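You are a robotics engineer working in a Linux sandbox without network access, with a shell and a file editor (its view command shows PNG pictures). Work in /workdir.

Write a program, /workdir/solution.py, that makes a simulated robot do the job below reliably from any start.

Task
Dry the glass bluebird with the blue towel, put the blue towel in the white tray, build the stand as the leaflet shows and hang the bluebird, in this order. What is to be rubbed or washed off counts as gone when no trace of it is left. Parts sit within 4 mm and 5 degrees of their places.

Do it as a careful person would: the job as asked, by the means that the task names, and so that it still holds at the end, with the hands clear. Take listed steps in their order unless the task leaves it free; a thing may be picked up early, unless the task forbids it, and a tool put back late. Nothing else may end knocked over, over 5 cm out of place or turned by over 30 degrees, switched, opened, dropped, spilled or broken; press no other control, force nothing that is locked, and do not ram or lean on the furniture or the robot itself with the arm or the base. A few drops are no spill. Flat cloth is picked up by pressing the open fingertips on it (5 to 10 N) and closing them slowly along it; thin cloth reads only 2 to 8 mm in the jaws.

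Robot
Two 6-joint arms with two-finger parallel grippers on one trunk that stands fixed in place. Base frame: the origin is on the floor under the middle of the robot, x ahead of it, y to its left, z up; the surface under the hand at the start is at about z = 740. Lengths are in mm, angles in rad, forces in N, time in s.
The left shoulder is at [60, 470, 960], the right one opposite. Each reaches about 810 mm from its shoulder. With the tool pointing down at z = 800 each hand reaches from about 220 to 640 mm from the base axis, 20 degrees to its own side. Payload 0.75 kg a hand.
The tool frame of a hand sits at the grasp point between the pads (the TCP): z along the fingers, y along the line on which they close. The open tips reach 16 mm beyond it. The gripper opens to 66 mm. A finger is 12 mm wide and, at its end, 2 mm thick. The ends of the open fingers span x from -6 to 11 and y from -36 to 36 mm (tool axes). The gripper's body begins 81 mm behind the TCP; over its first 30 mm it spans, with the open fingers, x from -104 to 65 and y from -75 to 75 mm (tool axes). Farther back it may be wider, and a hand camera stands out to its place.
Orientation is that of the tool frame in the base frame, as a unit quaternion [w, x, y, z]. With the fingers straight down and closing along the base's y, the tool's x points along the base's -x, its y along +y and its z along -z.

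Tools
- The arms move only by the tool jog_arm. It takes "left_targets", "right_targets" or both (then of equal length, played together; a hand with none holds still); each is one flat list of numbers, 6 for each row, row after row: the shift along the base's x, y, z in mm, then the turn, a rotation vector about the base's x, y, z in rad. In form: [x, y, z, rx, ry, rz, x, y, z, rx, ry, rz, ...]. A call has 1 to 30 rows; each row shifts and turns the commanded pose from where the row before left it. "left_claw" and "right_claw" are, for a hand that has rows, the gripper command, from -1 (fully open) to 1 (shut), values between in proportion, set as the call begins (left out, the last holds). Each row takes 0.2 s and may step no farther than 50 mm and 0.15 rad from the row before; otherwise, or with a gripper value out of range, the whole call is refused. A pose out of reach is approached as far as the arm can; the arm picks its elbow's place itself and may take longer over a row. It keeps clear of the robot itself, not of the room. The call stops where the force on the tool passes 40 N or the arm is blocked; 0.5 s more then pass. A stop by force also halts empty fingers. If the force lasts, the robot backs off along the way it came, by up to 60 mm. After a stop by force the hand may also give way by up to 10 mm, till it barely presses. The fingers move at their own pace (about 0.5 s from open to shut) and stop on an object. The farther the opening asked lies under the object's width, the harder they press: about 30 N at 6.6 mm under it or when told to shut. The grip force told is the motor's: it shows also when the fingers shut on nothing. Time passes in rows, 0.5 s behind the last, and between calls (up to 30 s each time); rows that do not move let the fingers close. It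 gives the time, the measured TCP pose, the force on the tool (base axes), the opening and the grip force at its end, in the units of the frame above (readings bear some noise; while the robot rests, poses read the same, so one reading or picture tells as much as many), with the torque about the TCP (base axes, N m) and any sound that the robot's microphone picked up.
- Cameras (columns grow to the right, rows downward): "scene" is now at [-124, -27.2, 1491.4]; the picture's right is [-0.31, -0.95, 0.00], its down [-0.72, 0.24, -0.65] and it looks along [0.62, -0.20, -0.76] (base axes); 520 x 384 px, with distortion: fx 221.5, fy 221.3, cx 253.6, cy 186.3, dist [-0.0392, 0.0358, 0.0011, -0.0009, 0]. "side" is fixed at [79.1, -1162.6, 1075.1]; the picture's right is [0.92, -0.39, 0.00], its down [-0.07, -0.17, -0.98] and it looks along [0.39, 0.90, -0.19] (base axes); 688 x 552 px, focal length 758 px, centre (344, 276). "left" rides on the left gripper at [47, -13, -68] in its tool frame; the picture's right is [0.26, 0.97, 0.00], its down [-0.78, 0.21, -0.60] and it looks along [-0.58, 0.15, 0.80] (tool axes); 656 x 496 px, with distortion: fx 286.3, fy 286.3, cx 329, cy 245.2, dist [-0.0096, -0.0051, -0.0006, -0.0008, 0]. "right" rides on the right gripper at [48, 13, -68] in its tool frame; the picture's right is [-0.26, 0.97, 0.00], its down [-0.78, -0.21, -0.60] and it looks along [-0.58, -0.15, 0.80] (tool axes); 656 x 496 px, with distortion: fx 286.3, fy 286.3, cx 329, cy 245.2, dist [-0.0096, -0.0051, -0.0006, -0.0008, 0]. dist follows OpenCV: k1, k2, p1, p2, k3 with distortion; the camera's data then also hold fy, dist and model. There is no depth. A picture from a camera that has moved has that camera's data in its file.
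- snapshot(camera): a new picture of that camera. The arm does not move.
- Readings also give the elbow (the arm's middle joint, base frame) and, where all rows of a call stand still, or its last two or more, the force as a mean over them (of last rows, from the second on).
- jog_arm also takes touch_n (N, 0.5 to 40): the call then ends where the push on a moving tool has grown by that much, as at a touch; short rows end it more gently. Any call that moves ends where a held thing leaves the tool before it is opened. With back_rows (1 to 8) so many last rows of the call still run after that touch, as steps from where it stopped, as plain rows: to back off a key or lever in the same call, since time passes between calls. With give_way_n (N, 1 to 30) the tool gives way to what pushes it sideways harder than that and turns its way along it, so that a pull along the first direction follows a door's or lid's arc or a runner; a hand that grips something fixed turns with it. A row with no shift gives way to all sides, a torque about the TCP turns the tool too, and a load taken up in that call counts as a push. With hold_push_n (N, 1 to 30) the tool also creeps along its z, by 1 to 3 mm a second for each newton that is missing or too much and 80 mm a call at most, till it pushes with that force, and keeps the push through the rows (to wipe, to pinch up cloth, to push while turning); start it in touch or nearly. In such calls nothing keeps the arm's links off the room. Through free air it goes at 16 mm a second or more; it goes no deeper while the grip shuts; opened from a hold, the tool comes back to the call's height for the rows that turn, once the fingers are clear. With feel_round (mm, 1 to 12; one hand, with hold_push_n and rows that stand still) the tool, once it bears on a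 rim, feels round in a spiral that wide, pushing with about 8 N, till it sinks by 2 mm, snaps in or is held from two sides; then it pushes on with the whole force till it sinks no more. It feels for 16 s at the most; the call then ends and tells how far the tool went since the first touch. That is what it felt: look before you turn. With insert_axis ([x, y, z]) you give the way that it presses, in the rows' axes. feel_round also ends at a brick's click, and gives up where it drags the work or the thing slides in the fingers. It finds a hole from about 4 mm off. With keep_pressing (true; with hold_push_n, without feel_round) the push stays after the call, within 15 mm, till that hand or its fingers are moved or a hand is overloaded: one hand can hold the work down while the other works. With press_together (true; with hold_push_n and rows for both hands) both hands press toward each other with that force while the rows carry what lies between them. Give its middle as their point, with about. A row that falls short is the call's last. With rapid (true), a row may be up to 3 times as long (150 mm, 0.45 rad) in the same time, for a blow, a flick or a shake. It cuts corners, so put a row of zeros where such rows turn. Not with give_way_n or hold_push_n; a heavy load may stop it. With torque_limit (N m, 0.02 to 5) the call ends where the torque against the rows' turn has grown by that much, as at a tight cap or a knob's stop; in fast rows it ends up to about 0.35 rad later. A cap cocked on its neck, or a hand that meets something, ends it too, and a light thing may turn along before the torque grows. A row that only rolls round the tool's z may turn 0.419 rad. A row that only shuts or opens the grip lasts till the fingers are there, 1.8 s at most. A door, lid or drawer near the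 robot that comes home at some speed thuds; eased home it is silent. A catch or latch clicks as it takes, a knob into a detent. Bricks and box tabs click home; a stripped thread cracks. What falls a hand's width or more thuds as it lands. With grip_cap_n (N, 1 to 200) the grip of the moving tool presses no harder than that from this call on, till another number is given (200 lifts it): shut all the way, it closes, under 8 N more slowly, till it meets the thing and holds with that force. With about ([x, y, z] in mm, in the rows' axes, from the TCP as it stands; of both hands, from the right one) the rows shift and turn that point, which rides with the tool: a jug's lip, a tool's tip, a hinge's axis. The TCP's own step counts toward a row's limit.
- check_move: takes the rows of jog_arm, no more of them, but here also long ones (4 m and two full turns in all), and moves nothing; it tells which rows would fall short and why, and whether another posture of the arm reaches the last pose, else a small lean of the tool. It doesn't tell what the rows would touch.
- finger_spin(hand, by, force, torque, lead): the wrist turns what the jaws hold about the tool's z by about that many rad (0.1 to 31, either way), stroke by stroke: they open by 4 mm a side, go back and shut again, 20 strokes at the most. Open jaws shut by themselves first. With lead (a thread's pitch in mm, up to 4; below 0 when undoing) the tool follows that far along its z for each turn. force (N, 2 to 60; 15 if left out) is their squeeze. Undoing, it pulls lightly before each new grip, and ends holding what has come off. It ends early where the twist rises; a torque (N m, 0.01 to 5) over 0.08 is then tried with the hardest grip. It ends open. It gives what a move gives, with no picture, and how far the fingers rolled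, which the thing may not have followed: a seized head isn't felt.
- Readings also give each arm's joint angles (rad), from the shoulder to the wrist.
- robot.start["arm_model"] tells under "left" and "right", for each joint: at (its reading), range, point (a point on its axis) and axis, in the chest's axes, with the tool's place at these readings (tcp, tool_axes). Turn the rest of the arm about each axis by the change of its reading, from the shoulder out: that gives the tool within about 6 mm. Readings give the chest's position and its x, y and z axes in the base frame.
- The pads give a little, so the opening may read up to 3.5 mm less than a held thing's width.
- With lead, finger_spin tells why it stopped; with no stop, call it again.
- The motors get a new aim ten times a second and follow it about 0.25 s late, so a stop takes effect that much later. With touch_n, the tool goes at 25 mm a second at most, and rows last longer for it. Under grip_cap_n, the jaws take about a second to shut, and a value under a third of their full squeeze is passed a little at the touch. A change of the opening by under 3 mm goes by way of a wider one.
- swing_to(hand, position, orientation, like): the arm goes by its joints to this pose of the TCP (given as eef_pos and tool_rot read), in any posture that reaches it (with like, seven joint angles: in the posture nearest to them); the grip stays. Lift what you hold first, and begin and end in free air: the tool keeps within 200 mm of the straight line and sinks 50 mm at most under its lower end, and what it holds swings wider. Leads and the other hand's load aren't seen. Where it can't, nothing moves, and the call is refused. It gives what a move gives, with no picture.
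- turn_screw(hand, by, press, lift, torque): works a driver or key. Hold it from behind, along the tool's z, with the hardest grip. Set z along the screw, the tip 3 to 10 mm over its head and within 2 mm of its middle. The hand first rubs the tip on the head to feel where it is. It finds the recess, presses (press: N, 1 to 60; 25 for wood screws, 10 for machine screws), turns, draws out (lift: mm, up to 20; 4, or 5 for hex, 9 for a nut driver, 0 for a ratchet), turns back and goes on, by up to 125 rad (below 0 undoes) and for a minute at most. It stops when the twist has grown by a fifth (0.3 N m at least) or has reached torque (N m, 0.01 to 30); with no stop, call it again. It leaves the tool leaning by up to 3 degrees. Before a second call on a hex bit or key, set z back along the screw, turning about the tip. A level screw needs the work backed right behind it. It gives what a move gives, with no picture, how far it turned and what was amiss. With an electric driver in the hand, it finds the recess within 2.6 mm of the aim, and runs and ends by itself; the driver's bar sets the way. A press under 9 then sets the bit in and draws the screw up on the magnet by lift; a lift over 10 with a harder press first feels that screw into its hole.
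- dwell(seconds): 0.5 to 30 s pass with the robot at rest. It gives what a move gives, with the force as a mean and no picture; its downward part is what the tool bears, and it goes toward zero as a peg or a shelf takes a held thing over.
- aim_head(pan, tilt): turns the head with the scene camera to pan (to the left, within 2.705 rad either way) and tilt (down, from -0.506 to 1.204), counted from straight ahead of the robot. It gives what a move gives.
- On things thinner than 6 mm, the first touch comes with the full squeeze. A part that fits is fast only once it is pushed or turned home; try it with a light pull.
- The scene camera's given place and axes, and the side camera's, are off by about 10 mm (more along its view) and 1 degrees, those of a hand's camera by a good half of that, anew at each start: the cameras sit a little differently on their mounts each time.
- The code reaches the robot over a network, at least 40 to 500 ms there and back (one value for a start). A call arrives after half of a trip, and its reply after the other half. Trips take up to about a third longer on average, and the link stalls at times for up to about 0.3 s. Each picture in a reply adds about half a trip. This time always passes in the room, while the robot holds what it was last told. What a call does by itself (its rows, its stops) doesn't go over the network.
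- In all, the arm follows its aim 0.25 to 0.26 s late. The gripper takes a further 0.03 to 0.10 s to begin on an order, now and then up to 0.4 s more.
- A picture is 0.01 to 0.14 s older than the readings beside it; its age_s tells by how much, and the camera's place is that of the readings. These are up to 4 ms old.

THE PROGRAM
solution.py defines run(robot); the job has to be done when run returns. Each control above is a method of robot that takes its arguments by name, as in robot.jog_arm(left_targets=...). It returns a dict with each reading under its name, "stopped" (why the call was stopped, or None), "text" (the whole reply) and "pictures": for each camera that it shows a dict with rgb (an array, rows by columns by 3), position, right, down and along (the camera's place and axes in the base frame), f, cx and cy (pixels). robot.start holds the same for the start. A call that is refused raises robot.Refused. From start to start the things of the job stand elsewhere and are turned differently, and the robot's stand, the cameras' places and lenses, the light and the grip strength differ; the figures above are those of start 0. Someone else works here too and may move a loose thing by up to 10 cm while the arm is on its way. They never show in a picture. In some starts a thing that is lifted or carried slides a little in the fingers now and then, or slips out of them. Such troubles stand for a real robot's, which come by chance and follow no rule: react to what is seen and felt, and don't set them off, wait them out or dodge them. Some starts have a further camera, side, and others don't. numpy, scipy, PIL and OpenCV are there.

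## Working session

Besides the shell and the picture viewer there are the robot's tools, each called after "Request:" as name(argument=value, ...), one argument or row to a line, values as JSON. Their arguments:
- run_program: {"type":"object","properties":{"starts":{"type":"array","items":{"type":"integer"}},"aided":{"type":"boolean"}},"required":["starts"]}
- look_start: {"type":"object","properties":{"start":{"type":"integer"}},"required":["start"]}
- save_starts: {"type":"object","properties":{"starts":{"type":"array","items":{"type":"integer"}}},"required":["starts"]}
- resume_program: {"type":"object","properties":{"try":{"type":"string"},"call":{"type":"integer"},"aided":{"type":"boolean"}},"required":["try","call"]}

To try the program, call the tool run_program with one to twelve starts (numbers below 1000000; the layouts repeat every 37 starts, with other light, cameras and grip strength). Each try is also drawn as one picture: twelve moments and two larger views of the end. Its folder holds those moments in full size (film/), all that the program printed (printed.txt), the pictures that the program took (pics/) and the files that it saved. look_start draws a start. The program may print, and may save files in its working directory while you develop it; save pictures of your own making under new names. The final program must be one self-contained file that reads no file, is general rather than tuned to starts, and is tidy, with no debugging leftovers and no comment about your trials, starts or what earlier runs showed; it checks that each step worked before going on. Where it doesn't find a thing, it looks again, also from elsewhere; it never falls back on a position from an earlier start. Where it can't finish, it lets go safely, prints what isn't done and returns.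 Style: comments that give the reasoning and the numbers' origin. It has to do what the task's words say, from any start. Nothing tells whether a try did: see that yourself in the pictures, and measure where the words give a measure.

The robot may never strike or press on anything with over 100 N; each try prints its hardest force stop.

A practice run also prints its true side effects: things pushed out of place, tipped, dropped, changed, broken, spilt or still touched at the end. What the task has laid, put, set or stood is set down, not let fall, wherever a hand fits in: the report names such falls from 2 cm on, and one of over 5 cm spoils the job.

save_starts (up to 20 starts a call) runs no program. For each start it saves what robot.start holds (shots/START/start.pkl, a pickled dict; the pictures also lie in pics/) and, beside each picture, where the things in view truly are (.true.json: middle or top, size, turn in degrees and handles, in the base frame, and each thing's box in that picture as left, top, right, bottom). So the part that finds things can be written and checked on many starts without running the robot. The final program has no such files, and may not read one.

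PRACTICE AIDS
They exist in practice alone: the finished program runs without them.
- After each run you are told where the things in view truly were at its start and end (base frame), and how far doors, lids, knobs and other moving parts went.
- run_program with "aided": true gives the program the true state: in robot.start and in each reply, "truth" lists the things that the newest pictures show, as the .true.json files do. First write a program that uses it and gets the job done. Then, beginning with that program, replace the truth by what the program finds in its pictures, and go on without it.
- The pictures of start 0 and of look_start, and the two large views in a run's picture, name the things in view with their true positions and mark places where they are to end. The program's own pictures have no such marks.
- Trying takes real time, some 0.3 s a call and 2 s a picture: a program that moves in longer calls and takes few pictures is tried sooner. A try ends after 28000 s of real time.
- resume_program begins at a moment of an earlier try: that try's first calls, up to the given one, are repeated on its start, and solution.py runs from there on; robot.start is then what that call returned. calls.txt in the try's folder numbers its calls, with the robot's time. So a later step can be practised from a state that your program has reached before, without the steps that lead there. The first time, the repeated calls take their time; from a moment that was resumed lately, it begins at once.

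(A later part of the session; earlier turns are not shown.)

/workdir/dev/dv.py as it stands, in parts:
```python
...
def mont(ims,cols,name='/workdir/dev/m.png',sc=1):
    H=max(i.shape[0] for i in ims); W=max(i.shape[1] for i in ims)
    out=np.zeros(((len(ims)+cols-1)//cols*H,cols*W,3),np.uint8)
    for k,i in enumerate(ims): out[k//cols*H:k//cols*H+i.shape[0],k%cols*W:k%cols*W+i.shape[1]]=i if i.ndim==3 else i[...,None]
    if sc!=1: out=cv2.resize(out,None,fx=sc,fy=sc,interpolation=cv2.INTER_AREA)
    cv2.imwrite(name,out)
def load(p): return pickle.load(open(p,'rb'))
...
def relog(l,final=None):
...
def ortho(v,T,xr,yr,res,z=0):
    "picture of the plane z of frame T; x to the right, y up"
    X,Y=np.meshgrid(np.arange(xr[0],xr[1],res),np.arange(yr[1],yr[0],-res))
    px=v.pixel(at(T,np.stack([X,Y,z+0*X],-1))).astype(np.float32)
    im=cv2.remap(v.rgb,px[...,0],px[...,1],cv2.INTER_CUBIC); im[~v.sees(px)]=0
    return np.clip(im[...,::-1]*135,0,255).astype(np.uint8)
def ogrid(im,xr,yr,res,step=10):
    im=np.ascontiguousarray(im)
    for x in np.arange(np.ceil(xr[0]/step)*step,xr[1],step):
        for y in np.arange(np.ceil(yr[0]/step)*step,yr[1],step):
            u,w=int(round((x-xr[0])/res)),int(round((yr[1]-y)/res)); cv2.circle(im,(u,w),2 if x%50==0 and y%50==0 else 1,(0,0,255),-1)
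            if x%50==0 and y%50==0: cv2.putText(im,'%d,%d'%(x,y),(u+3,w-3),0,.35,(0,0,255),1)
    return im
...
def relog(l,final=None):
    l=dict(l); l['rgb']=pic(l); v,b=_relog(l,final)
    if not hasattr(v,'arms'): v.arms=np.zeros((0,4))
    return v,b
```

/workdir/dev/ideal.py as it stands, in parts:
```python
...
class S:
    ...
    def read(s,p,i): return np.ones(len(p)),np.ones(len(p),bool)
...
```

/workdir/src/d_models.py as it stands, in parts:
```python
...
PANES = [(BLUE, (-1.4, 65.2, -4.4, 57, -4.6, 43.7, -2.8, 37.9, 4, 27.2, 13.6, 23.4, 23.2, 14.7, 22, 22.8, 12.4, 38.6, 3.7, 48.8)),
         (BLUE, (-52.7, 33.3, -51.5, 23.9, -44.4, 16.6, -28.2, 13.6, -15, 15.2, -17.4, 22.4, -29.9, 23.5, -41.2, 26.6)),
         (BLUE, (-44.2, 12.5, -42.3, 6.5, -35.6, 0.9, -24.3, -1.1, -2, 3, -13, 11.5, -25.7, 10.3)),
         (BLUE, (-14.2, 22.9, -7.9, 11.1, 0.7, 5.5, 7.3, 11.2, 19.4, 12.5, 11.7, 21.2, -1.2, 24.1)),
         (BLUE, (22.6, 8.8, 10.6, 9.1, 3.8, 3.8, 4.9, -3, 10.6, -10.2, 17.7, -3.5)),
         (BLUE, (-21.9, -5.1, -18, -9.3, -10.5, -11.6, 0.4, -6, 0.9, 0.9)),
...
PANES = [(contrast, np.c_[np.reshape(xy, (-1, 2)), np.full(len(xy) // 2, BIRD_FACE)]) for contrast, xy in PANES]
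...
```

View /workdir/dev/m.png

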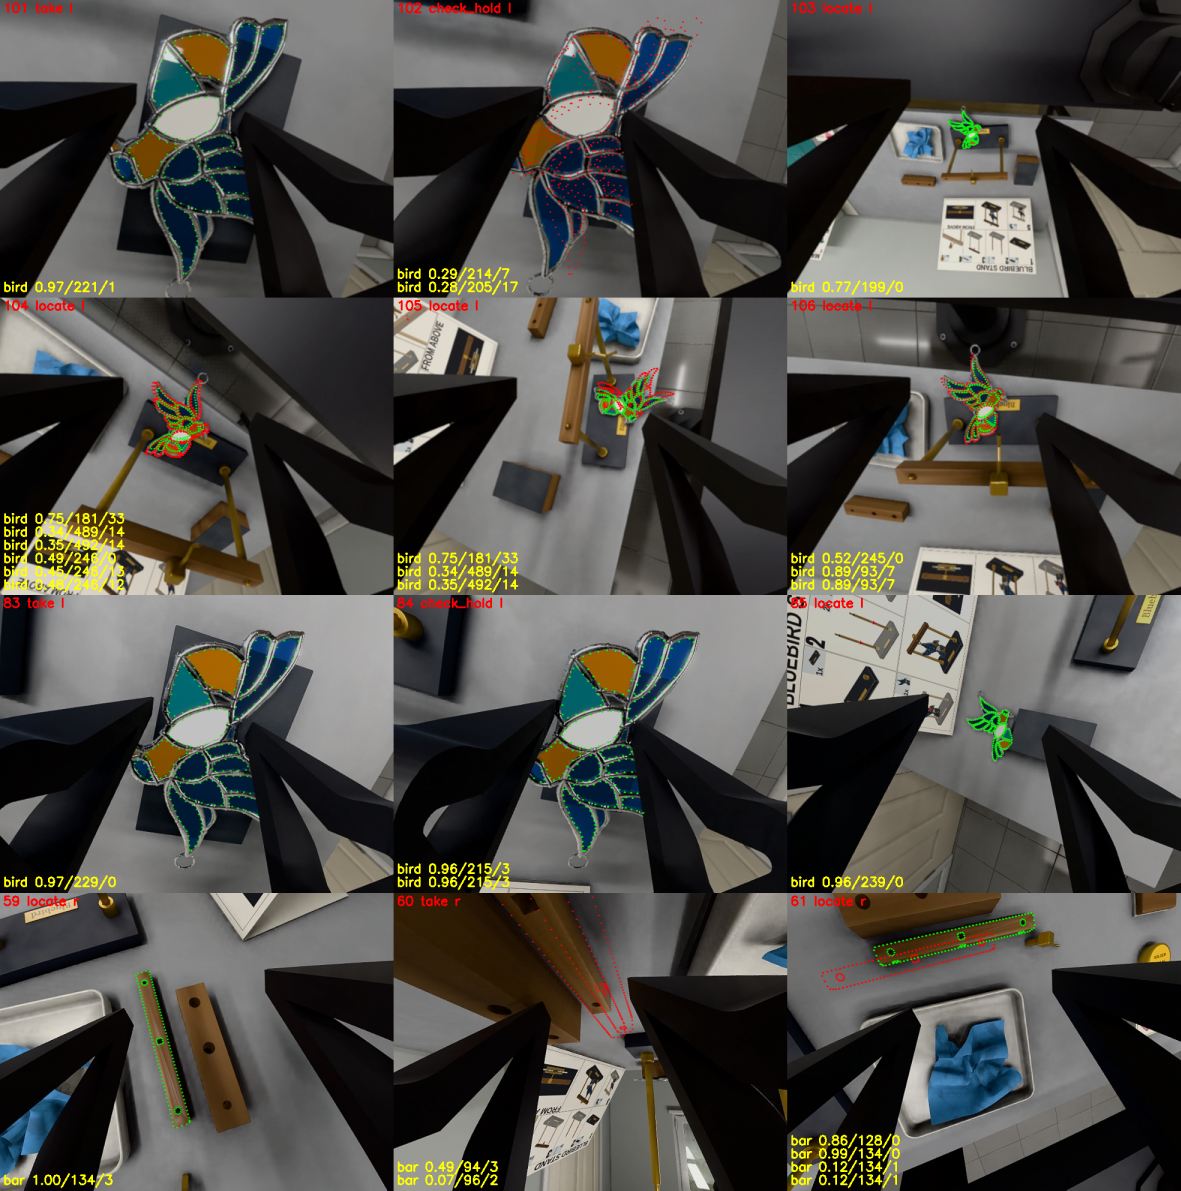

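```bash
cd /workdir && cat > /tmp/o1.py <<'E'
exec(open('/workdir/dev/dv.py').read())
L=load('/workdir/runs/018_start64/log.pkl'); ims=[]
for i in (80,):
    l=L[i]; v,b=relog(l); f=l['fits'][-1]; v.camera=f['camera']; xr,yr,res=(-70,65),(-95,95),.2
    im=ortho(v,f['poses'][0],xr,yr,res,3.0); im=np.clip((im/255.)**.7*280,0,255).astype(np.uint8); im=ogrid(im,xr,yr,res)
    m=np.zeros(im.shape[:2],np.uint8)
    for _,c in PANES: cv2.fillPoly(m,[np.int32(np.c_[(c[:,0]-xr[0])/res,(yr[1]-c[:,1])/res])],1)
    m=ndimage.distance_transform_edt(m==0)*res<2.8
    cs,_=cv2.findContours(m.astype(np.uint8),cv2.RETR_EXTERNAL,cv2.CHAIN_APPROX_NONE); cv2.drawContours(im,cs,-1,(0,255,0),1)
    ims.append(im)
mont(ims,1)
E
python /tmp/o1.py; grep -h -A12 "take . bird" runs/01[5-8]*/trace.txt | grep "line miss" | awk '{print $NF}' | sort -n | tr '\n' ' '; grep -h "choose bird" runs/01[5-8]*/trace.txt | awk '{print $5}' | cut -d, -f2- | sort | uniq -c
```

```text
41.4 41.4 43.6 43.7 43.8 43.9 43.9 43.9 43.9 43.9 43.9 44.0 44.0 44.0 44.1 44.1 44.1 44.1 44.1 44.1 44.1 44.1 44.1 44.2 44.2 44.2 44.2 44.2 44.2 44.3 44.3 44.3 44.4 44.4 44.4 44.4 44.4 44.4 44.4 44.4 44.4 44.4 44.5 44.6 44.7 44.7       1 L,1>
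      1 L,3>
      6 L,5>
      2 L,6>
      6 L,7>
```

View /workdir/dev/m.png

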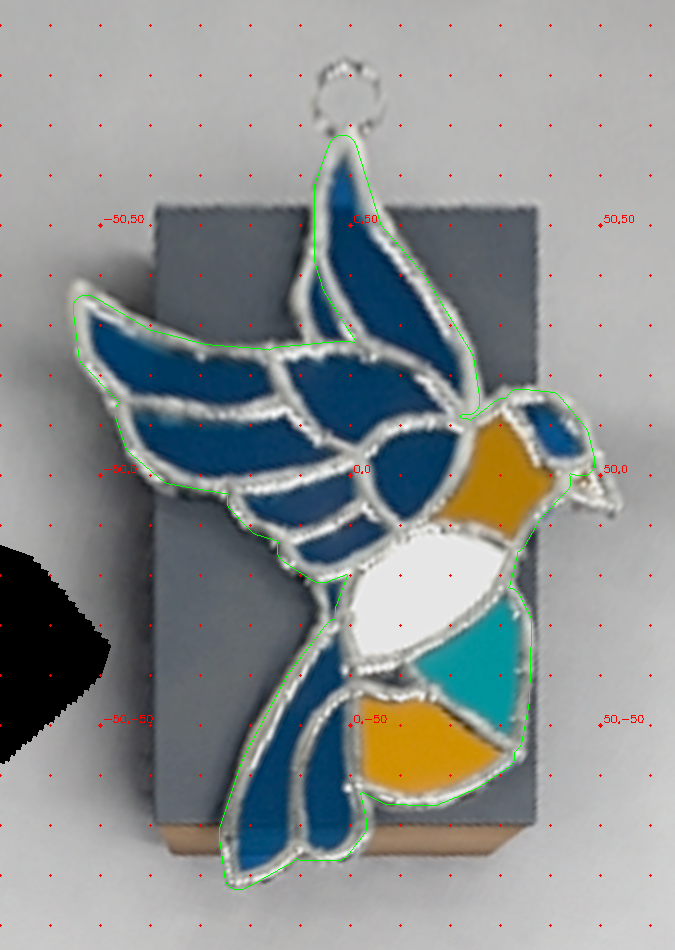

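```bash
cd /workdir && awk '/mount second/{f=1} f' runs/018_start52/trace.txt | grep -v "  fit " | cut -c1-175 | head -62; python -c "import mujoco" 2>&1 | tail -1; for s in 119 43 52; do grep -h "set_down R\|set_down L\|TROUBLE the towel" runs/018_start$s/trace.txt | head -5; done
```

```text
  441  48 mount second upright
  441  48   locate second upright
  445  49     seated second upright -> True 7s
  445  49   choose second upright <1.19,R,180> at [  1.5  -0.9 116.7] way [-0.6  0.4 -0.7] close [-0.5 -0.9  0. ] slant 0.00
  445  49   take R second upright 180
  459  52     line miss [-0.8  0.5 -3.1] F [  2.   1. -10.] gap 9.0
  461  52     line miss [-1.8  0.7 -2.4] F [ 7.  0. -8.] gap 9.0
  461  52     check_hold R
  461  53   best_goal R G24:0.0 -> (332,-59,744;-146) 0s
  461  53   insert R . 30.00 . 140
  466  53     check_hold R
  468  54     line miss [ 0.8 -0.8 -0.3] F [-0.  0.  3.] gap 9.0
  468  54     line_up R . 140
  488  58     line miss [-0.3 -0.4 -0.8] F [1. 1. 3.] gap 9.0
  490  59     line miss [ 0.8 -0.9 -0.1] F [-1.  1.  3.] gap 9.0
  492  60     line miss [-0.   0.5 -0.1] F [0. 1. 4.] gap 9.0
  494  60     line miss [ 2.2  3.4 16.4] F [-6. -6. 22.] gap 9.1
  497  60     TROUBLE the second upright sticks 12 mm above its seat
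  497  60 recover
  499  60   line miss [-0.1 -1.9  1.8] F [ 1.  2. -9.] gap 9.1
  501  60 mount second upright
  501  60   locate base
  511  61   best_goal R G24:0.0 -> (333,-59,744;-146) 0s
  511  61   insert R . 30.00 . 140
  513  61     check_hold R
  515  62     line miss [-0.5  1.3  1.1] F [-0.  2.  3.] gap 9.1
  515  62     line_up R . 140
  531  64     line miss [0.7 0.2 0.7] F [0. 1. 3.] gap 9.1
  532  65     line miss [0.5 0.5 0.2] F [-1. -3.  2.] gap 9.1
  534  66     line miss [0.2 0.2 0.8] F [-0.  3.  4.] gap 9.1
  537  66     line miss [1.  0.7 5.5] F [-1.  0.  8.] gap 9.1
  537  66   let_go R (76,0,4;0) . base
  540  66     line miss [0.8 0.7 1.2] F [ 3. 10. -6.] gap 23.4
  552  67   seated second upright -> True 10s
  552  67 mount bar
  552  67   locate bar
  559  68   choose bar <2.08,R,4002> at [36.5  0.  11.5] way [ 0.  0. -1.] close [ 0. -1.  0.] slant 0.00
  559  68   take R bar 4002
  565  69     NOFIT bar 1.00/132/2 d0.2/0.0
  565  69     NOFIT bar 0.99/131/1 d11.5/0.6
  567  70     NOFIT bar 0.98/132/0 d0.1/0.0
  567  70     NOFIT bar 0.99/132/0 d10.1/0.9
  574  71     line miss [-0.1  0.1 -2.6] F [10.  1. -8.] gap 14.8
  576  71     line miss [-1.5  0.6 -2.6] F [ 1.  1. -8.] gap 14.8
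  576  71     check_hold R
  576  72   best_goal R G4:0.0 -> (401,-92,939;154) 0s
  576  72   insert R . 19.50 . 140
  578  72     REPLY clock: 578.4 left_eef_pos: [302.7, 395.7, 1051.1] left_tool_rot: [0.017, -0.017, 1.0, -0.002] left_wrist_force: [1.8, -0.2, 1.2] left_wrist_torque: [0.0, 0
  578  72     TROUBLE the bar slipped out of the right hand
  578  72 recover
  578  72 mount bar
  578  72   locate bar
  582  73   locate bar
  587  74   choose bar <2.36,R,4930> at [-48.1   0.    9.7] way [ 0.4  0.  -0.9] close [ 0. -1.  0.] slant 0.00
  587  74   take R bar 4930
  604  77     line miss [-1.9  0.3 -4.3] F [12.  0. -9.] gap 14.7
  605  77     line miss [-0.5 -0.1 -3.4] F [ 1. -0. -7.] gap 14.7
  605  77     check_hold R
  605  78   best_goal R G4:0.0 -> (401,-92,939;-26) 0s
  605  78   insert R . 19.50 . 140
  616  78     check_hold R
  618  79     line miss [ 0.4 -0.4  1.9] F [ 5. 11.  2.] gap 14.7
  132  17     set_down L (326,-4,740;-180)
  198  24   set_down R (377,-305,748;26)
  220  26   TROUBLE the towel hangs over the tray's rim
  255  29   set_down R (377,-305,748;26)
  579  80     set_down R (480,-456,757;-154)
  149  17     set_down L (365,16,740;178)
  234  24   set_down R (382,-231,748;-174)
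  262  26   TROUBLE the towel hangs over the tray's rim
  299  29   set_down R (382,-231,748;6)
  137  17     set_down L (377,-29,740;179)
  229  25   set_down R (410,-352,748;178)
  253  27   TROUBLE the towel hangs over the tray's rim
  282  30   set_down R (410,-352,748;178)
```

```bash
cd /workdir && wc -l src/*.py && cat src/a_geom.py src/d_things.py
```

```text
   315 src/a_geom.py
   262 src/c_vision.py
    92 src/d_models.py
   181 src/d_things.py
   176 src/d_things_search.py
   216 src/e_belief.py
   263 src/f_arm.py
   347 src/g_rig.py
   287 src/h_hands.py
   421 src/i_job.py
  2560 total
import contextlib
import functools
import itertools

import cv2
import numpy as np
from scipy import ndimage
from scipy.spatial.transform import Rotation

# ----------------------------------------------------------------------------------------------
# Geometry. A pose is a 4 x 4 matrix in the base frame; lengths are in mm, angles in rad.
# ----------------------------------------------------------------------------------------------
TABLE = 740.0
EX, EY, EZ = np.eye(3)


class Trouble(Exception):
    """A step did not work as it should."""


def vec(*a):
    return np.array(a, float)


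def unit(v):
    v = np.asarray(v, float)
    return v / np.maximum(np.linalg.norm(v, axis=-1, keepdims=True), 1e-12)


def norm(v):
    return float(np.linalg.norm(v))


def ramp(x, zero, one):
    return np.clip((x - zero) / (one - zero), 0, 1)


def wrap(a, period=2 * np.pi):
    return (a + period / 2) % period - period / 2


def turn(w):
    return cv2.Rodrigues(np.asarray(w, float))[0]


def turn_of(R):
    return Rotation.from_matrix(R).as_rotvec()


def about(axis, a):
    """Turns about x (0), y (1) or z (2) for any array of angles."""
    a = np.asarray(a, float)
    i, j = (axis + 1) % 3, (axis + 2) % 3
    R = np.zeros(a.shape + (3, 3))
    R[..., axis, axis] = 1
    R[..., i, i] = R[..., j, j] = np.cos(a)
    R[..., j, i] = np.sin(a)
    R[..., i, j] = -np.sin(a)
    return R


def pose(p=(0, 0, 0), R=np.eye(3)):
    p, R = np.asarray(p, float), np.asarray(R, float)
    T = np.zeros(np.broadcast_shapes(p.shape[:-1], R.shape[:-2]) + (4, 4))
    T[..., :3, :3], T[..., :3, 3], T[..., 3, 3] = R, p, 1
    return T


def flat(x, y, yaw, z=TABLE):
    return pose((x, y, z), about(2, yaw))


def inv(T):
    return np.linalg.inv(T)


def at(T, p):
    """Points p of the frame T (or of each of an array of frames) in the frame that T is given in."""
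    return np.asarray(p, float) @ np.swapaxes(T[..., :3, :3], -1, -2) + (T[:3, 3] if T.ndim == 2 else T[..., None, :3, 3])


def shifted(T, d):
    return pose(T[..., :3, 3] + d, T[..., :3, :3])


def nudged(T, x):
    """T shifted by x[:3] and turned by x[3:6] about its own origin (outer axes)."""
    return pose(T[:3, 3] + x[:3], turn(x[3:6]) @ T[:3, :3])


def gap_between(A, B):
    """The nudge that takes A to B."""
    return np.r_[B[:3, 3] - A[:3, 3], turn_of(B[:3, :3] @ A[:3, :3].T)]


def yaw_of(T):
    return float(np.arctan2(T[1, 0], T[0, 0]))


def heading(a):
    return vec(np.cos(a), np.sin(a), 0)


def carried_to(J, lever):
    """The Jacobian of a pose's nudge, for a point that lies lever away on the same body."""
    return np.vstack([J[:3] + np.cross(J[3:].T, lever).T, J[3:]])


def lying(shift, yaw):
    """The spread of a thing that rests flat on the table."""
    return vec(shift, shift, 0.1, 0.001, 0.001, yaw)


def loose(shift, angle):
    return vec(shift, shift, shift, angle, angle, angle)


def spread_about(spread, lever):
    """The covariance of a pose whose errors are the given ones at a point lever short of its origin."""
    J = carried_to(np.eye(6), lever)
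    return J @ np.diag(np.square(spread)) @ J.T


def tool_axes(azimuth, tilt, roll=0.0):
    """Fingers down, then leant by tilt so that they point toward azimuth, then rolled about their
    own axis. With no roll the jaws close along a level line and the camera hangs underneath."""
    return about(2, azimuth) @ about(1, np.pi - np.asarray(tilt)) @ about(2, roll)


# ----------------------------------------------------------------------------------------------
# Arm kinematics. The link lengths and joint ranges are those of robot.start["arm_model"].
# Joints: waist, shoulder, elbow, forearm roll, wrist pitch, wrist roll; the left arm's waist and
# rolls count the other way round, which is undone when they are read.
# ----------------------------------------------------------------------------------------------
SHOULDER = {"left": vec(60, 470, 960), "right": vec(60, -470, 960)}
UPPER_ARM, UPPER_KINK, FOREARM, HAND = 305.9, 0.1974, 300.0, 199.8
# The ranges less a margin. The wrist pitch stays positive and the elbow a little bent: that keeps
# every path in joint space clear of the two singular postures.
Q_LOW = vec(-2.0, -1.2, 0.55, -2.9, 0.15, -2.95)
Q_HIGH = vec(2.0, 1.19, 2.95, 2.9, 2.10, 2.95)


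def forward(side, q):
    """Tool pose, elbow and wrist centre for any array of joint vectors."""
    q = np.asarray(q, float)
    R = about(2, q[..., 0])
    elbow = SHOULDER[side] + UPPER_ARM * (R @ about(1, q[..., 1] + UPPER_KINK))[..., 2]
    R = R @ about(1, q[..., 1] + q[..., 2])
    wrist = elbow + FOREARM * R[..., 2]
    R = R @ about(2, q[..., 3]) @ about(1, q[..., 4]) @ about(2, q[..., 5])
    return pose(wrist + HAND * R[..., 2], R), elbow, wrist


def inverse(side, T):
    """Joint vectors (elbow up) for any array of tool poses; NaN where the arm is too short."""
    R = T[..., :3, :3]
    w = T[..., :3, 3] - HAND * R[..., 2] - SHOULDER[side]
    c = ((w * w).sum(-1) - UPPER_ARM ** 2 - FOREARM ** 2) / (2 * UPPER_ARM * FOREARM)
    bend = np.arccos(np.where(np.abs(c) <= 1, c, np.nan))
    waist = np.arctan2(w[..., 1], w[..., 0])
    lean = (np.arctan2(np.hypot(w[..., 0], w[..., 1]), w[..., 2])
            - np.arctan2(FOREARM * np.sin(bend), UPPER_ARM + FOREARM * c))
    M = np.swapaxes(about(2, waist) @ about(1, lean + bend), -1, -2) @ R
    return np.stack([waist, lean - UPPER_KINK, bend + UPPER_KINK, np.arctan2(M[..., 1, 2], M[..., 0, 2]),
                     np.arccos(np.clip(M[..., 2, 2], -1, 1)), np.arctan2(M[..., 2, 1], -M[..., 2, 0])], -1)


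def joint_room(q):
    """The least distance of any joint from its limit; negative where a pose is out of reach."""
    return np.nan_to_num(np.minimum(q - Q_LOW, Q_HIGH - q).min(-1), nan=-1.0)


# ----------------------------------------------------------------------------------------------
# Clearance. The robot and what it carries are sets of balls (x, y, z, radius), the room is boxes.
# ----------------------------------------------------------------------------------------------
def balls_along(a, b, r, step=None):
    a, b = np.asarray(a, float), np.asarray(b, float)
    n = int(np.ceil(norm(b - a) / (step or 1.2 * r))) + 1
    return np.c_[np.linspace(a, b, n), np.full(n, r)]


# A finger tapers from its 2 x 10 mm end at z = 16 to about 40 mm at the slide; y counts from the pad.
FINGER_BALLS = np.vstack([balls_along((x0, y, z), (x1, y, z), r, 1.7 * r) for x0, x1, y, z, r in (
    (0, 7.5, 1.3, 14.2, 1.9), (-0.5, 7.3, 2.6, 10, 2.7), (-1.5, 7.4, 4.1, 4.5, 3.6), (-3, 7.4, 6, -2.5, 4.8),
    (-4, 7.6, 8.4, -11, 6.3), (-6, 8.3, 11.2, -21, 8.2), (-6, 8, 17, -35, 13), (-3, 5, 18, -52, 17), (0, 0, 18, -68, 21))])


def finger_balls(opening):
    one = FINGER_BALLS + (0, opening / 2, 0, 0)
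    return np.vstack([one, one * (1, -1, 1, 1)])


def palm_balls(side):
    """The slide (150 mm wide), the bracket on the -x side, the motor and the hand's camera."""
    y = -13 if side == "left" else 13
    return np.vstack([balls_along((0, -58, -101), (0, 58, -101), 28, 24), balls_along((-35, 0, -114), (-80, 0, -110), 33, 24),
                      balls_along((0, 0, -130), (0, 0, -200), 40), balls_along((49, y, -73), (40, y, -95), 21)])


class Box:
    def __init__(self, low, high, T=np.eye(4)):
        low, high = np.asarray(low, float), np.asarray(high, float)
        self.frame, self.half = T @ pose((low + high) / 2), (high - low) / 2

    def moved(self, T):
        return Box(-self.half, self.half, T @ self.frame)

    def distance(self, p):
        d = np.abs((p - self.frame[:3, 3]) @ self.frame[:3, :3]) - self.half
        return np.linalg.norm(np.maximum(d, 0), axis=-1) + np.minimum(d.max(-1), 0)

    def entry(self, points, ways, grow=0.0):
        """After how many times its way each point enters the box; infinite if it never does."""
        a, d = (points - self.frame[:3, 3]) @ self.frame[:3, :3], ways @ self.frame[:3, :3] + 1e-9
        t0, t1 = (-self.half - grow - a) / d, (self.half + grow - a) / d
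        first = np.minimum(t0, t1).max(-1).clip(0)
        return np.where(first < np.maximum(t0, t1).min(-1), first, np.inf)

    def balls(self):
        r = max(self.half.min(), self.half.max() / 10)
        inner = np.maximum(self.half - r, 0)
        grid = np.stack(np.meshgrid(*[np.linspace(-h, h, int(np.ceil(h / r)) + 1) for h in inner]), -1).reshape(-1, 3)
        return np.c_[at(self.frame, grid), np.full(len(grid), 1.15 * r)]


def balls_block(balls, points, eye):
    """Whether any of the balls lies between eye and points (arrays that broadcast)."""
    d = eye - points
    length = np.linalg.norm(d, axis=-1, keepdims=True)
    d = d / length
    along = d @ balls[:, :3].T - (d * points).sum(-1, keepdims=True)
    square = (balls[:, :3] ** 2).sum(1) + (points ** 2).sum(-1, keepdims=True) - 2 * points @ balls[:, :3].T
    return ((square - along ** 2 < balls[:, 3] ** 2) & (along > -0.5 * balls[:, 3]) & (along < length)).any(-1)


def clearance(balls, boxes):
    """The least gap, up to 70 mm, between each set of balls (..., n, 4) and the boxes. To save time
    the balls are taken in sixes, and each six is first tested as one large ball."""
    n = balls.shape[-2]
    sixes = balls.reshape(-1, n, 4)[:, np.minimum(np.arange(n + -n % 6), n - 1)].reshape(-1, (n + 5) // 6, 6, 4).astype(np.float32)
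    middle = sixes[..., :3].mean(2)
    size = (np.linalg.norm(sixes[..., :3] - middle[:, :, None], axis=-1) + sixes[..., 3]).max(2)
    low, high = (middle - size[..., None]).min(1), (middle + size[..., None]).max(1)
    least = np.full(len(sixes), 70.0)
    for box in boxes:
        centre, reach = box.frame[:3, 3], np.abs(box.frame[:3, :3]) @ box.half
        sets = np.flatnonzero(np.maximum(low - centre - reach, centre - reach - high).max(1) < least)
        if len(sets):
            i, j = np.nonzero(box.distance(middle[sets]) - size[sets] < least[sets, None])
            near = sixes[sets[i], j]
            np.minimum.at(least, sets[i], (box.distance(near[..., :3]) - near[..., 3]).min(-1))
    return least.reshape(balls.shape[:-2])


def moved_balls(T, balls):
    centres = at(T, balls[:, :3])
    return np.concatenate([centres, np.broadcast_to(balls[:, 3:], centres.shape[:-1] + (1,))], -1)


def link_balls(side, elbow, wrist):
    s = np.linspace(0, 1, 8)[:, None]
    upper = SHOULDER[side] + s[3:] * (elbow[..., None, :] - SHOULDER[side])
    fore = elbow[..., None, :] + s * (wrist - elbow)[..., None, :]
    centres = np.concatenate([upper, fore], -2)
    return np.concatenate([centres, np.full(centres.shape[:-1] + (1,), 46.0)], -1)


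def find_path(start, goal, free, rng):
    """A path in joint space, as a list of corners: straight if that is free, else by two random
    trees that grow toward each other, then shortened. free(q) tells it for an array of postures."""
    weight = vec(3, 3, 2, 0.6, 0.8, 0.5)        # about the lever of each joint, in 200 mm

    def steps(a, b):
        return np.linspace(a, b, int(norm((b - a) * weight) / 0.05) + 2)[1:]

    def clear(a, b):
        return bool(free(steps(a, b)).all())

    def grow(tree, target):
        near = int(np.argmin(np.linalg.norm((np.array([n for n, _ in tree]) - target) * weight, axis=1)))
        line = steps(tree[near][0], target)
        ok = free(line)
        n = len(line) if ok.all() else int(np.argmin(ok)) - 1
        if n > 0:
            tree.append((line[n - 1], near))
        return n > 0, ok.all()

    def branch(tree):
        out, k = [], len(tree) - 1
        while k is not None:
            out.append(tree[k][0])
            k = tree[k][1]
        return out

    if clear(start, goal):
        return [start, goal]
    trees = [[(start, None)], [(goal, None)]]
    for k in range(400):
        a, b = trees[k % 2], trees[1 - k % 2]
        sample = start + rng.random() * (goal - start) + rng.normal(size=6) * (0.15 + k / 400) / np.sqrt(weight)
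        sample[1] -= 0.3 * rng.random()          # the free room is above the table
        if grow(a, np.clip(sample, Q_LOW, Q_HIGH))[0] and grow(b, a[-1][0])[1]:
            path = branch(trees[0])[::-1] + branch(trees[1])[1:]
            break
    else:
        return None
    for _ in range(40):
        if len(path) < 3:
            break
        i, j = np.sort(rng.choice(len(path) - 1, 2, replace=False))
        a, b = (path[k] + rng.random() * (path[k + 1] - path[k]) for k in (i, j))
        if clear(a, b):
            path = path[:i + 1] + [a, b] + path[j + 1:]
    return path



# ----------------------------------------------------------------------------------------------
# How the things can be held. A grasp is the tool's pose in the thing's frame.
# ----------------------------------------------------------------------------------------------
PAD_X = 3.5         # the middle of the pads, along the tool's x


def degrees(*a):
    return np.radians(np.arange(*a))


def leaning(tilt, toward, down=-EZ):
    return np.cos(tilt) * down + np.sin(tilt) * toward


class Grasps:
    """Each entry: the point between the pads, the line on which they close, the way the fingers
    point, how far the tips reach past that point, the thing's width there, and a cost. That gives
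    two holds. With slants the open hand may also stand askew, which reaches farther; the pads then
    square the thing up as they close. poses are all ways to stand, hold tells what each leads to.
    The hand always comes along the thing's faces, and 8 mm wider if it is askew."""

    def __init__(self, entries, slants=(), play=16.0):
        holds, about_holds, poses, about_poses = [], [], [], []
        for point, closing, way, depth, width, cost in entries:
            for y in (unit(closing), -unit(closing)):
                R = np.column_stack([np.cross(y, way), y, way])
                for lean, twist, back in ((0, 0, 0), *slants):
                    S = R @ about(0, lean) @ about(2, twist)
                    slant = np.hypot(lean, twist)
                    poses.append(pose(point - S @ (PAD_X, 0, 16 - depth + back), S))
                    about_poses.append((len(holds), slant, cost + (1.5 + 3 * slant + 0.3 * back if slant else 0)))
                holds.append(poses[-1 - len(slants)])
                about_holds.append((width, cost))
        self.holds, self.poses, self.play = np.array(holds), np.array(poses), play
        self.widths, self.hold_costs = np.array(about_holds).T
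        hold, self.slants, self.costs = np.array(about_poses).T
        self.hold, self.opening = hold.astype(int), self.widths.max() + play
        self.ways, self.openings = self.holds[self.hold, :3, 2], self.opening + 8 * (self.slants > 0)


SLANTS = [(*np.radians((lean, twist)), back) for lean in (-26, -13, 0, 13, 26) for twist in (-20, 0, 20) for back in (0, 2.5) if lean or twist]


def rod_grasps():
    """A little above the middle; the shallow ones are for a rod that lies on the table."""
    return Grasps([(vec(0, 0, 110), heading(a + np.pi / 2), leaning(tilt, heading(a)), depth, 9.5, 0.4 * abs(tilt - 1.3) + cost)
                   for a in degrees(0, 360, 15) for tilt, depth, cost in
                   [(tilt, 10, 0) for tilt in degrees(45, 106, 15)] + [(tilt, 3.5 - 5.5 * abs(np.cos(tilt)), 1.5) for tilt in degrees(60, 106, 15)]])


def bar_grasps():
    return Grasps([(vec(x, 0, 0), np.cross(down, EX), leaning(tilt, EX, down), 4.5 - 1.5 * abs(tilt), 15.6, 0.5 * abs(tilt) + abs(x) / 60 + abs(down[1]))
                   for tilt in degrees(-60, 61, 12) for x in (-40, 0, 40) for down in (EZ, -EZ, EY, -EY)], SLANTS)


def hook_grasps():
    """By the cube's two free sides; else by its front and back, with the tips stopping 2.5 mm short
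    of the wire's axis; else, only to move it, by the peg."""
    sides = [(vec(0, 0, 8), EX, leaning(tilt, EY), 4, 13.6, 0.3 * abs(tilt)) for tilt in degrees(-180, 180, 12)]
    front = [(WIRE[0] * EZ, EY, leaning(tilt, EX), -2.5, 13.6, 0.8 + 0.25 * (10 - abs(6.7 * np.sin(tilt)) - abs(1.05 + 7.25 * np.cos(tilt))))
             for tilt in degrees(-180, 180, 12)]
    peg = [(vec(0, 0, -11), closing, leaning(tilt, np.cross(closing, EZ), EZ), 3, 5.8, 1.5) for closing in (EX, EY) for tilt in degrees(-96, 97, 12)]
    return Grasps(sides + front + peg, SLANTS, 14.0)


def bird_grasps():
    """Across the tail's root: one pad in the notch behind it (x = -7), one on the belly (x = 36.5)."""
    return Grasps([(vec(14.7, -29, 2.5), EX, leaning(tilt, EY), 1.5 - 2 * abs(tilt), 43.5, 2 * abs(tilt)) for tilt in degrees(-30, 31, 10)], play=10.0)


def base_grasps():
    """The slab is too wide for the jaws, so the base is held by a socket; the tips stay 2.5 mm off the slab."""
    return Grasps([(vec(x, 0, 29), heading(a + np.pi / 2), leaning(tilt, heading(a)), (6 - 5 * np.sin(tilt)) / np.cos(tilt), 2 * SOCKET_RADIUS, 0.5 * tilt)
                   for x in (-SOCKET_X, SOCKET_X) for a in degrees(0, 360, 15) for tilt in degrees(0, 46, 15)])


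def towel_grasps():
    """In its middle, with the lower corner of the fingertips 4 mm over what it lies on."""
    return Grasps([(vec(0, 0, 4 + 5 * np.sin(tilt)), heading(a + np.pi / 2), leaning(tilt, heading(a)), 0, 2, 1.5 * tilt + 0.2 * abs(np.sin(a)))
                   for a in degrees(0, 360, 15) for tilt in degrees(0, 41, 10)], play=64.0)


# ----------------------------------------------------------------------------------------------
# What the things look like from afar: groups of points that should show a colour class, or not
# ----------------------------------------------------------------------------------------------
def grid(xs, ys, z):
    return np.array([(x, y, z) for x in xs for y in ys], float)


def border(x0, x1, y0, y1, z, step):
    corners = np.array([(x0, y0, z), (x1, y0, z), (x1, y1, z), (x0, y1, z)], float)
    return np.vstack([spaced(a, b, step) for a, b in zip(corners, np.roll(corners, -1, 0))])


def ring(centre, radius, n):
    return np.array([centre + radius * heading(a) for a in np.arange(n) * 2 * np.pi / n])


def pane_middles(contrast):
    return np.array([0.35 * corners[k] + 0.65 * corners.mean(0) for c, corners in PANES if c is contrast for k in (0, len(corners) // 2)])


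def on_sheet(points):
    return at(SHEET_FRAME, points[:, [0, 2, 1]])


SHEET_FRAME = pose(R=about(0, -np.arctan2(LEAFLET_TOP[1], LEAFLET_TOP[2])))
LOOKS = {
    "base": [("warm", grid(range(-28, 29, 14), (-35, -27), SLAB_TOP)), ("dark", border(-92, 92, -17, 38, SLAB_TOP, 22)),
             ("warm", np.vstack([ring(vec(x, 0, SOCKET_TOP), 7, 6) for x in (-SOCKET_X, SOCKET_X)])),
             ("not dark", border(-116, 116, -61, 61, 10, 24))],
    "upright": [("brass", spaced(vec(0, 0, 0), vec(0, 0, ROD_LENGTH), 10)),
                ("not brass", np.vstack([spaced(vec(0, y, 0), vec(0, y, ROD_LENGTH), 30) for y in (-13, 13)]))],
    "holder": [("warm", border(-13, 120, -9, 9, 30, 16)), ("not warm", border(-38, 145, -36, 36, 18, 20)),
               *[("warm", spaced(vec(x, 0, 60), vec(x, 0, 180), 15)) for x in HOLDER_HOLES]],
    "bar": [("warm", border(-86, 86, -4, 4, 4, 12)), ("not warm", border(-103, 103, -21, 21, 0, 14))],
    "cube": [("brass", np.vstack([np.zeros(3), ring(0, 4.5, 6)])), ("not brass", ring(0, 19, 14))],
    "bird": [("navy", pane_middles(BLUE)), ("warm", pane_middles(WARM)), ("not dark", pane_middles(BRIGHT)),
             ("not navy", border(-62, 56, -90, 78, BIRD_FACE, 24))],
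    "tray": [("white", grid(range(-75, 76, 25), range(-60, 61, 24), 5)), ("not white", border(-108, 108, -96, 96, 12, 22))],
    "leaflet": [("dark", on_sheet(grid(range(70, 181, 22), (50, 92), 0))), ("dark", on_sheet(spaced(vec(-68, 54, 0), vec(10, 34, 0), 12))),
                ("white", on_sheet(border(-195, 195, 14, 285, 0, 25))), ("white", on_sheet(grid((-98, 34), range(20, 121, 20), 0))),
                ("not white", np.vstack([grid(range(-200, 201, 40), (-18,), 0), grid((-232, 232), range(-5, 36, 10), 0)]))],
}


class Kind:
    """rests: the ways it may lie on the table. twins: the poses that look much the same from afar.
    covers: the solids whose colours might be taken for another thing's."""

    def __init__(self, edges=(), solids=(), grasps=None, rests=(np.eye(4),), twins=(), covers=slice(None)):
        self.edges, self.solids, self.grasps, self.rests, self.twins = edges, solids, grasps, np.array(rests), (np.eye(4), *twins)
        self.covers = solids[covers]
        self.balls = np.vstack([np.zeros((0, 4))] + [box.balls() for box in solids])
        self.corners = np.vstack([np.zeros((0, 3))] + [at(box.frame, box.half * list(itertools.product((-1, 1), repeat=3))) for box in solids])


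# The hook lies as an arch on its peg and wire (leaning by 32 degrees), on a side, on its back or on its head.
HOOK_RESTS = [pose((0, 0, 16.8), about(0, 0.56)), pose((0, 0, 6.9), about(1, np.pi / 2)), pose((0, 0, 6.9), about(1, -np.pi / 2)),
              pose((0, 0, 6.9), about(0, -np.pi / 2)), pose((0, 0, CUBE), about(0, np.pi))]
KINDS = {
    "base": Kind(BASE, [Box((-100, -45, 0), (100, 45, SLAB_TOP)), Box((-36, -41, 19), (36, -21, 21))]
                 + [Box((x - 9.7, -9.7, SLAB_TOP), (x + 9.7, 9.7, SOCKET_TOP)) for x in (-SOCKET_X, SOCKET_X)], base_grasps(), covers=slice(1, None)),
    "upright": Kind(ROD, [Box((-4.5, -4.5, z), (4.5, 4.5, z + ROD_LENGTH / 2)) for z in (0, ROD_LENGTH / 2)], rod_grasps(),
                    [pose((-ROD_LENGTH / 2, 0, 4.7), about(1, np.pi / 2))], [pose((0, 0, ROD_LENGTH), about(0, np.pi))]),
    "holder": Kind(HOLDER, [Box((-19, -16, 0), (126, 16, HOLDER_TOP))]),
    "bar": Kind(BAR, [Box((x, -8, -8), (x + 90, 8, 8)) for x in (-90, 0)], bar_grasps(),
                [pose((0, 0, BAR_HALF), about(0, a)) for a in (0, 0, 0, np.pi / 2)], [pose(R=about(0, np.pi / 2))]),
    "hook": Kind(HOOK, [Box((-6.7, -6.7, 0), (6.7, 6.7, CUBE)), Box((-3, -3, -PEG), (3, 3, 0)), Box((-1.5, -43, 0), (1.5, -6.7, 7.5))],
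                 hook_grasps(), HOOK_RESTS),
    "bird": Kind(BIRD, [Box((-53, -12, 0), (47, 36, 5)), Box((-8, 36, 0), (22, 66, 5)), Box((-7, 66, 1), (6, 82, 4)),
                        Box((-3, -46, 0), (33, -12, 5)), Box((-25, -82, 0), (33, -46, 5))], bird_grasps(), [pose((0, 0, BLOCK_TOP)), np.eye(4)]),
    "block": Kind(BLOCK, [Box((-39, -70, 0), (39, 56, BLOCK_TOP))]),
    "tray": Kind(TRAY, [Box((-96, -83, 0), (96, 83, 4))] + [Box((x - 5, -83, 0), (x + 5, 83, 24)) for x in (-91, 91)]
                 + [Box((-96, y - 5, 0), (96, y + 5, 24)) for y in (-78, 78)], twins=[pose(R=about(2, np.pi / 2))], covers=slice(0)),
    "towel": Kind((), [Box((-75, -85, 0), (75, 85, 20))], towel_grasps(), covers=slice(0)),
    "leaflet": Kind(LEAFLET, [Box((-LEAFLET_HALF, -3, 0), (LEAFLET_HALF, 60, norm(LEAFLET_TOP)), SHEET_FRAME)]),
}
KINDS.update({"finger%+d" % s: Kind(FINGERS[s]) for s in (-1, 1)})


# The parts' places in the base's frame, in the leaflet's order. An upright sinks 30 mm into its
# socket, the bar rests on the uprights' shoulders and the hook points to the name plate's side.
RODS = ("first upright", "second upright")
SEAT = 4.0
BAR_HEIGHT = SEAT + ROD_SHOULDER + BAR_HALF
PARTS = {RODS[0]: pose((-SOCKET_X, 0, SEAT)), RODS[1]: pose((SOCKET_X, 0, SEAT)), "bar": pose((0, 0, BAR_HEIGHT)),
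         "hook": pose((0, 0, BAR_HEIGHT + BAR_HALF))}
RING_DROP = 4.9     # the ring is 12 mm wide inside and the wire 2.2 mm thick
# How things sit in one another: the pose, its spread (from the play in the joint) and the parent.
SEATS = {**{rod: (PARTS[rod], vec(0.2, 0.2, 0.2, 0.012, 0.012, 0.001), "base") for rod in RODS},
         "bar": (PARTS["bar"], vec(2, 2, 0.7, 0.02, 0.005, 0.02), "base"),
         "hook": (pose((0, 0, BAR_HALF)), vec(0.3, 0.3, 0.5, 0.03, 0.03, 0.05), "bar"),
         "bird": (pose(WIRE[2] - RING_DROP * EZ, about(0, np.pi / 2)) @ pose(-RING), spread_about(vec(1.5, 1.5, 1, 0.08, 0.08, 0.2), -RING[1] * EZ), "hook")}
STORED = {rod: (pose((x, 0, HOLDER_FLOOR)), vec(0.7, 0.7, 0.3, 0.012, 0.012, 0.001), "holder") for rod, x in zip(RODS, HOLDER_HOLES[::-1])}


def kind_of(name):
    return KINDS[name.split()[-1]]
```

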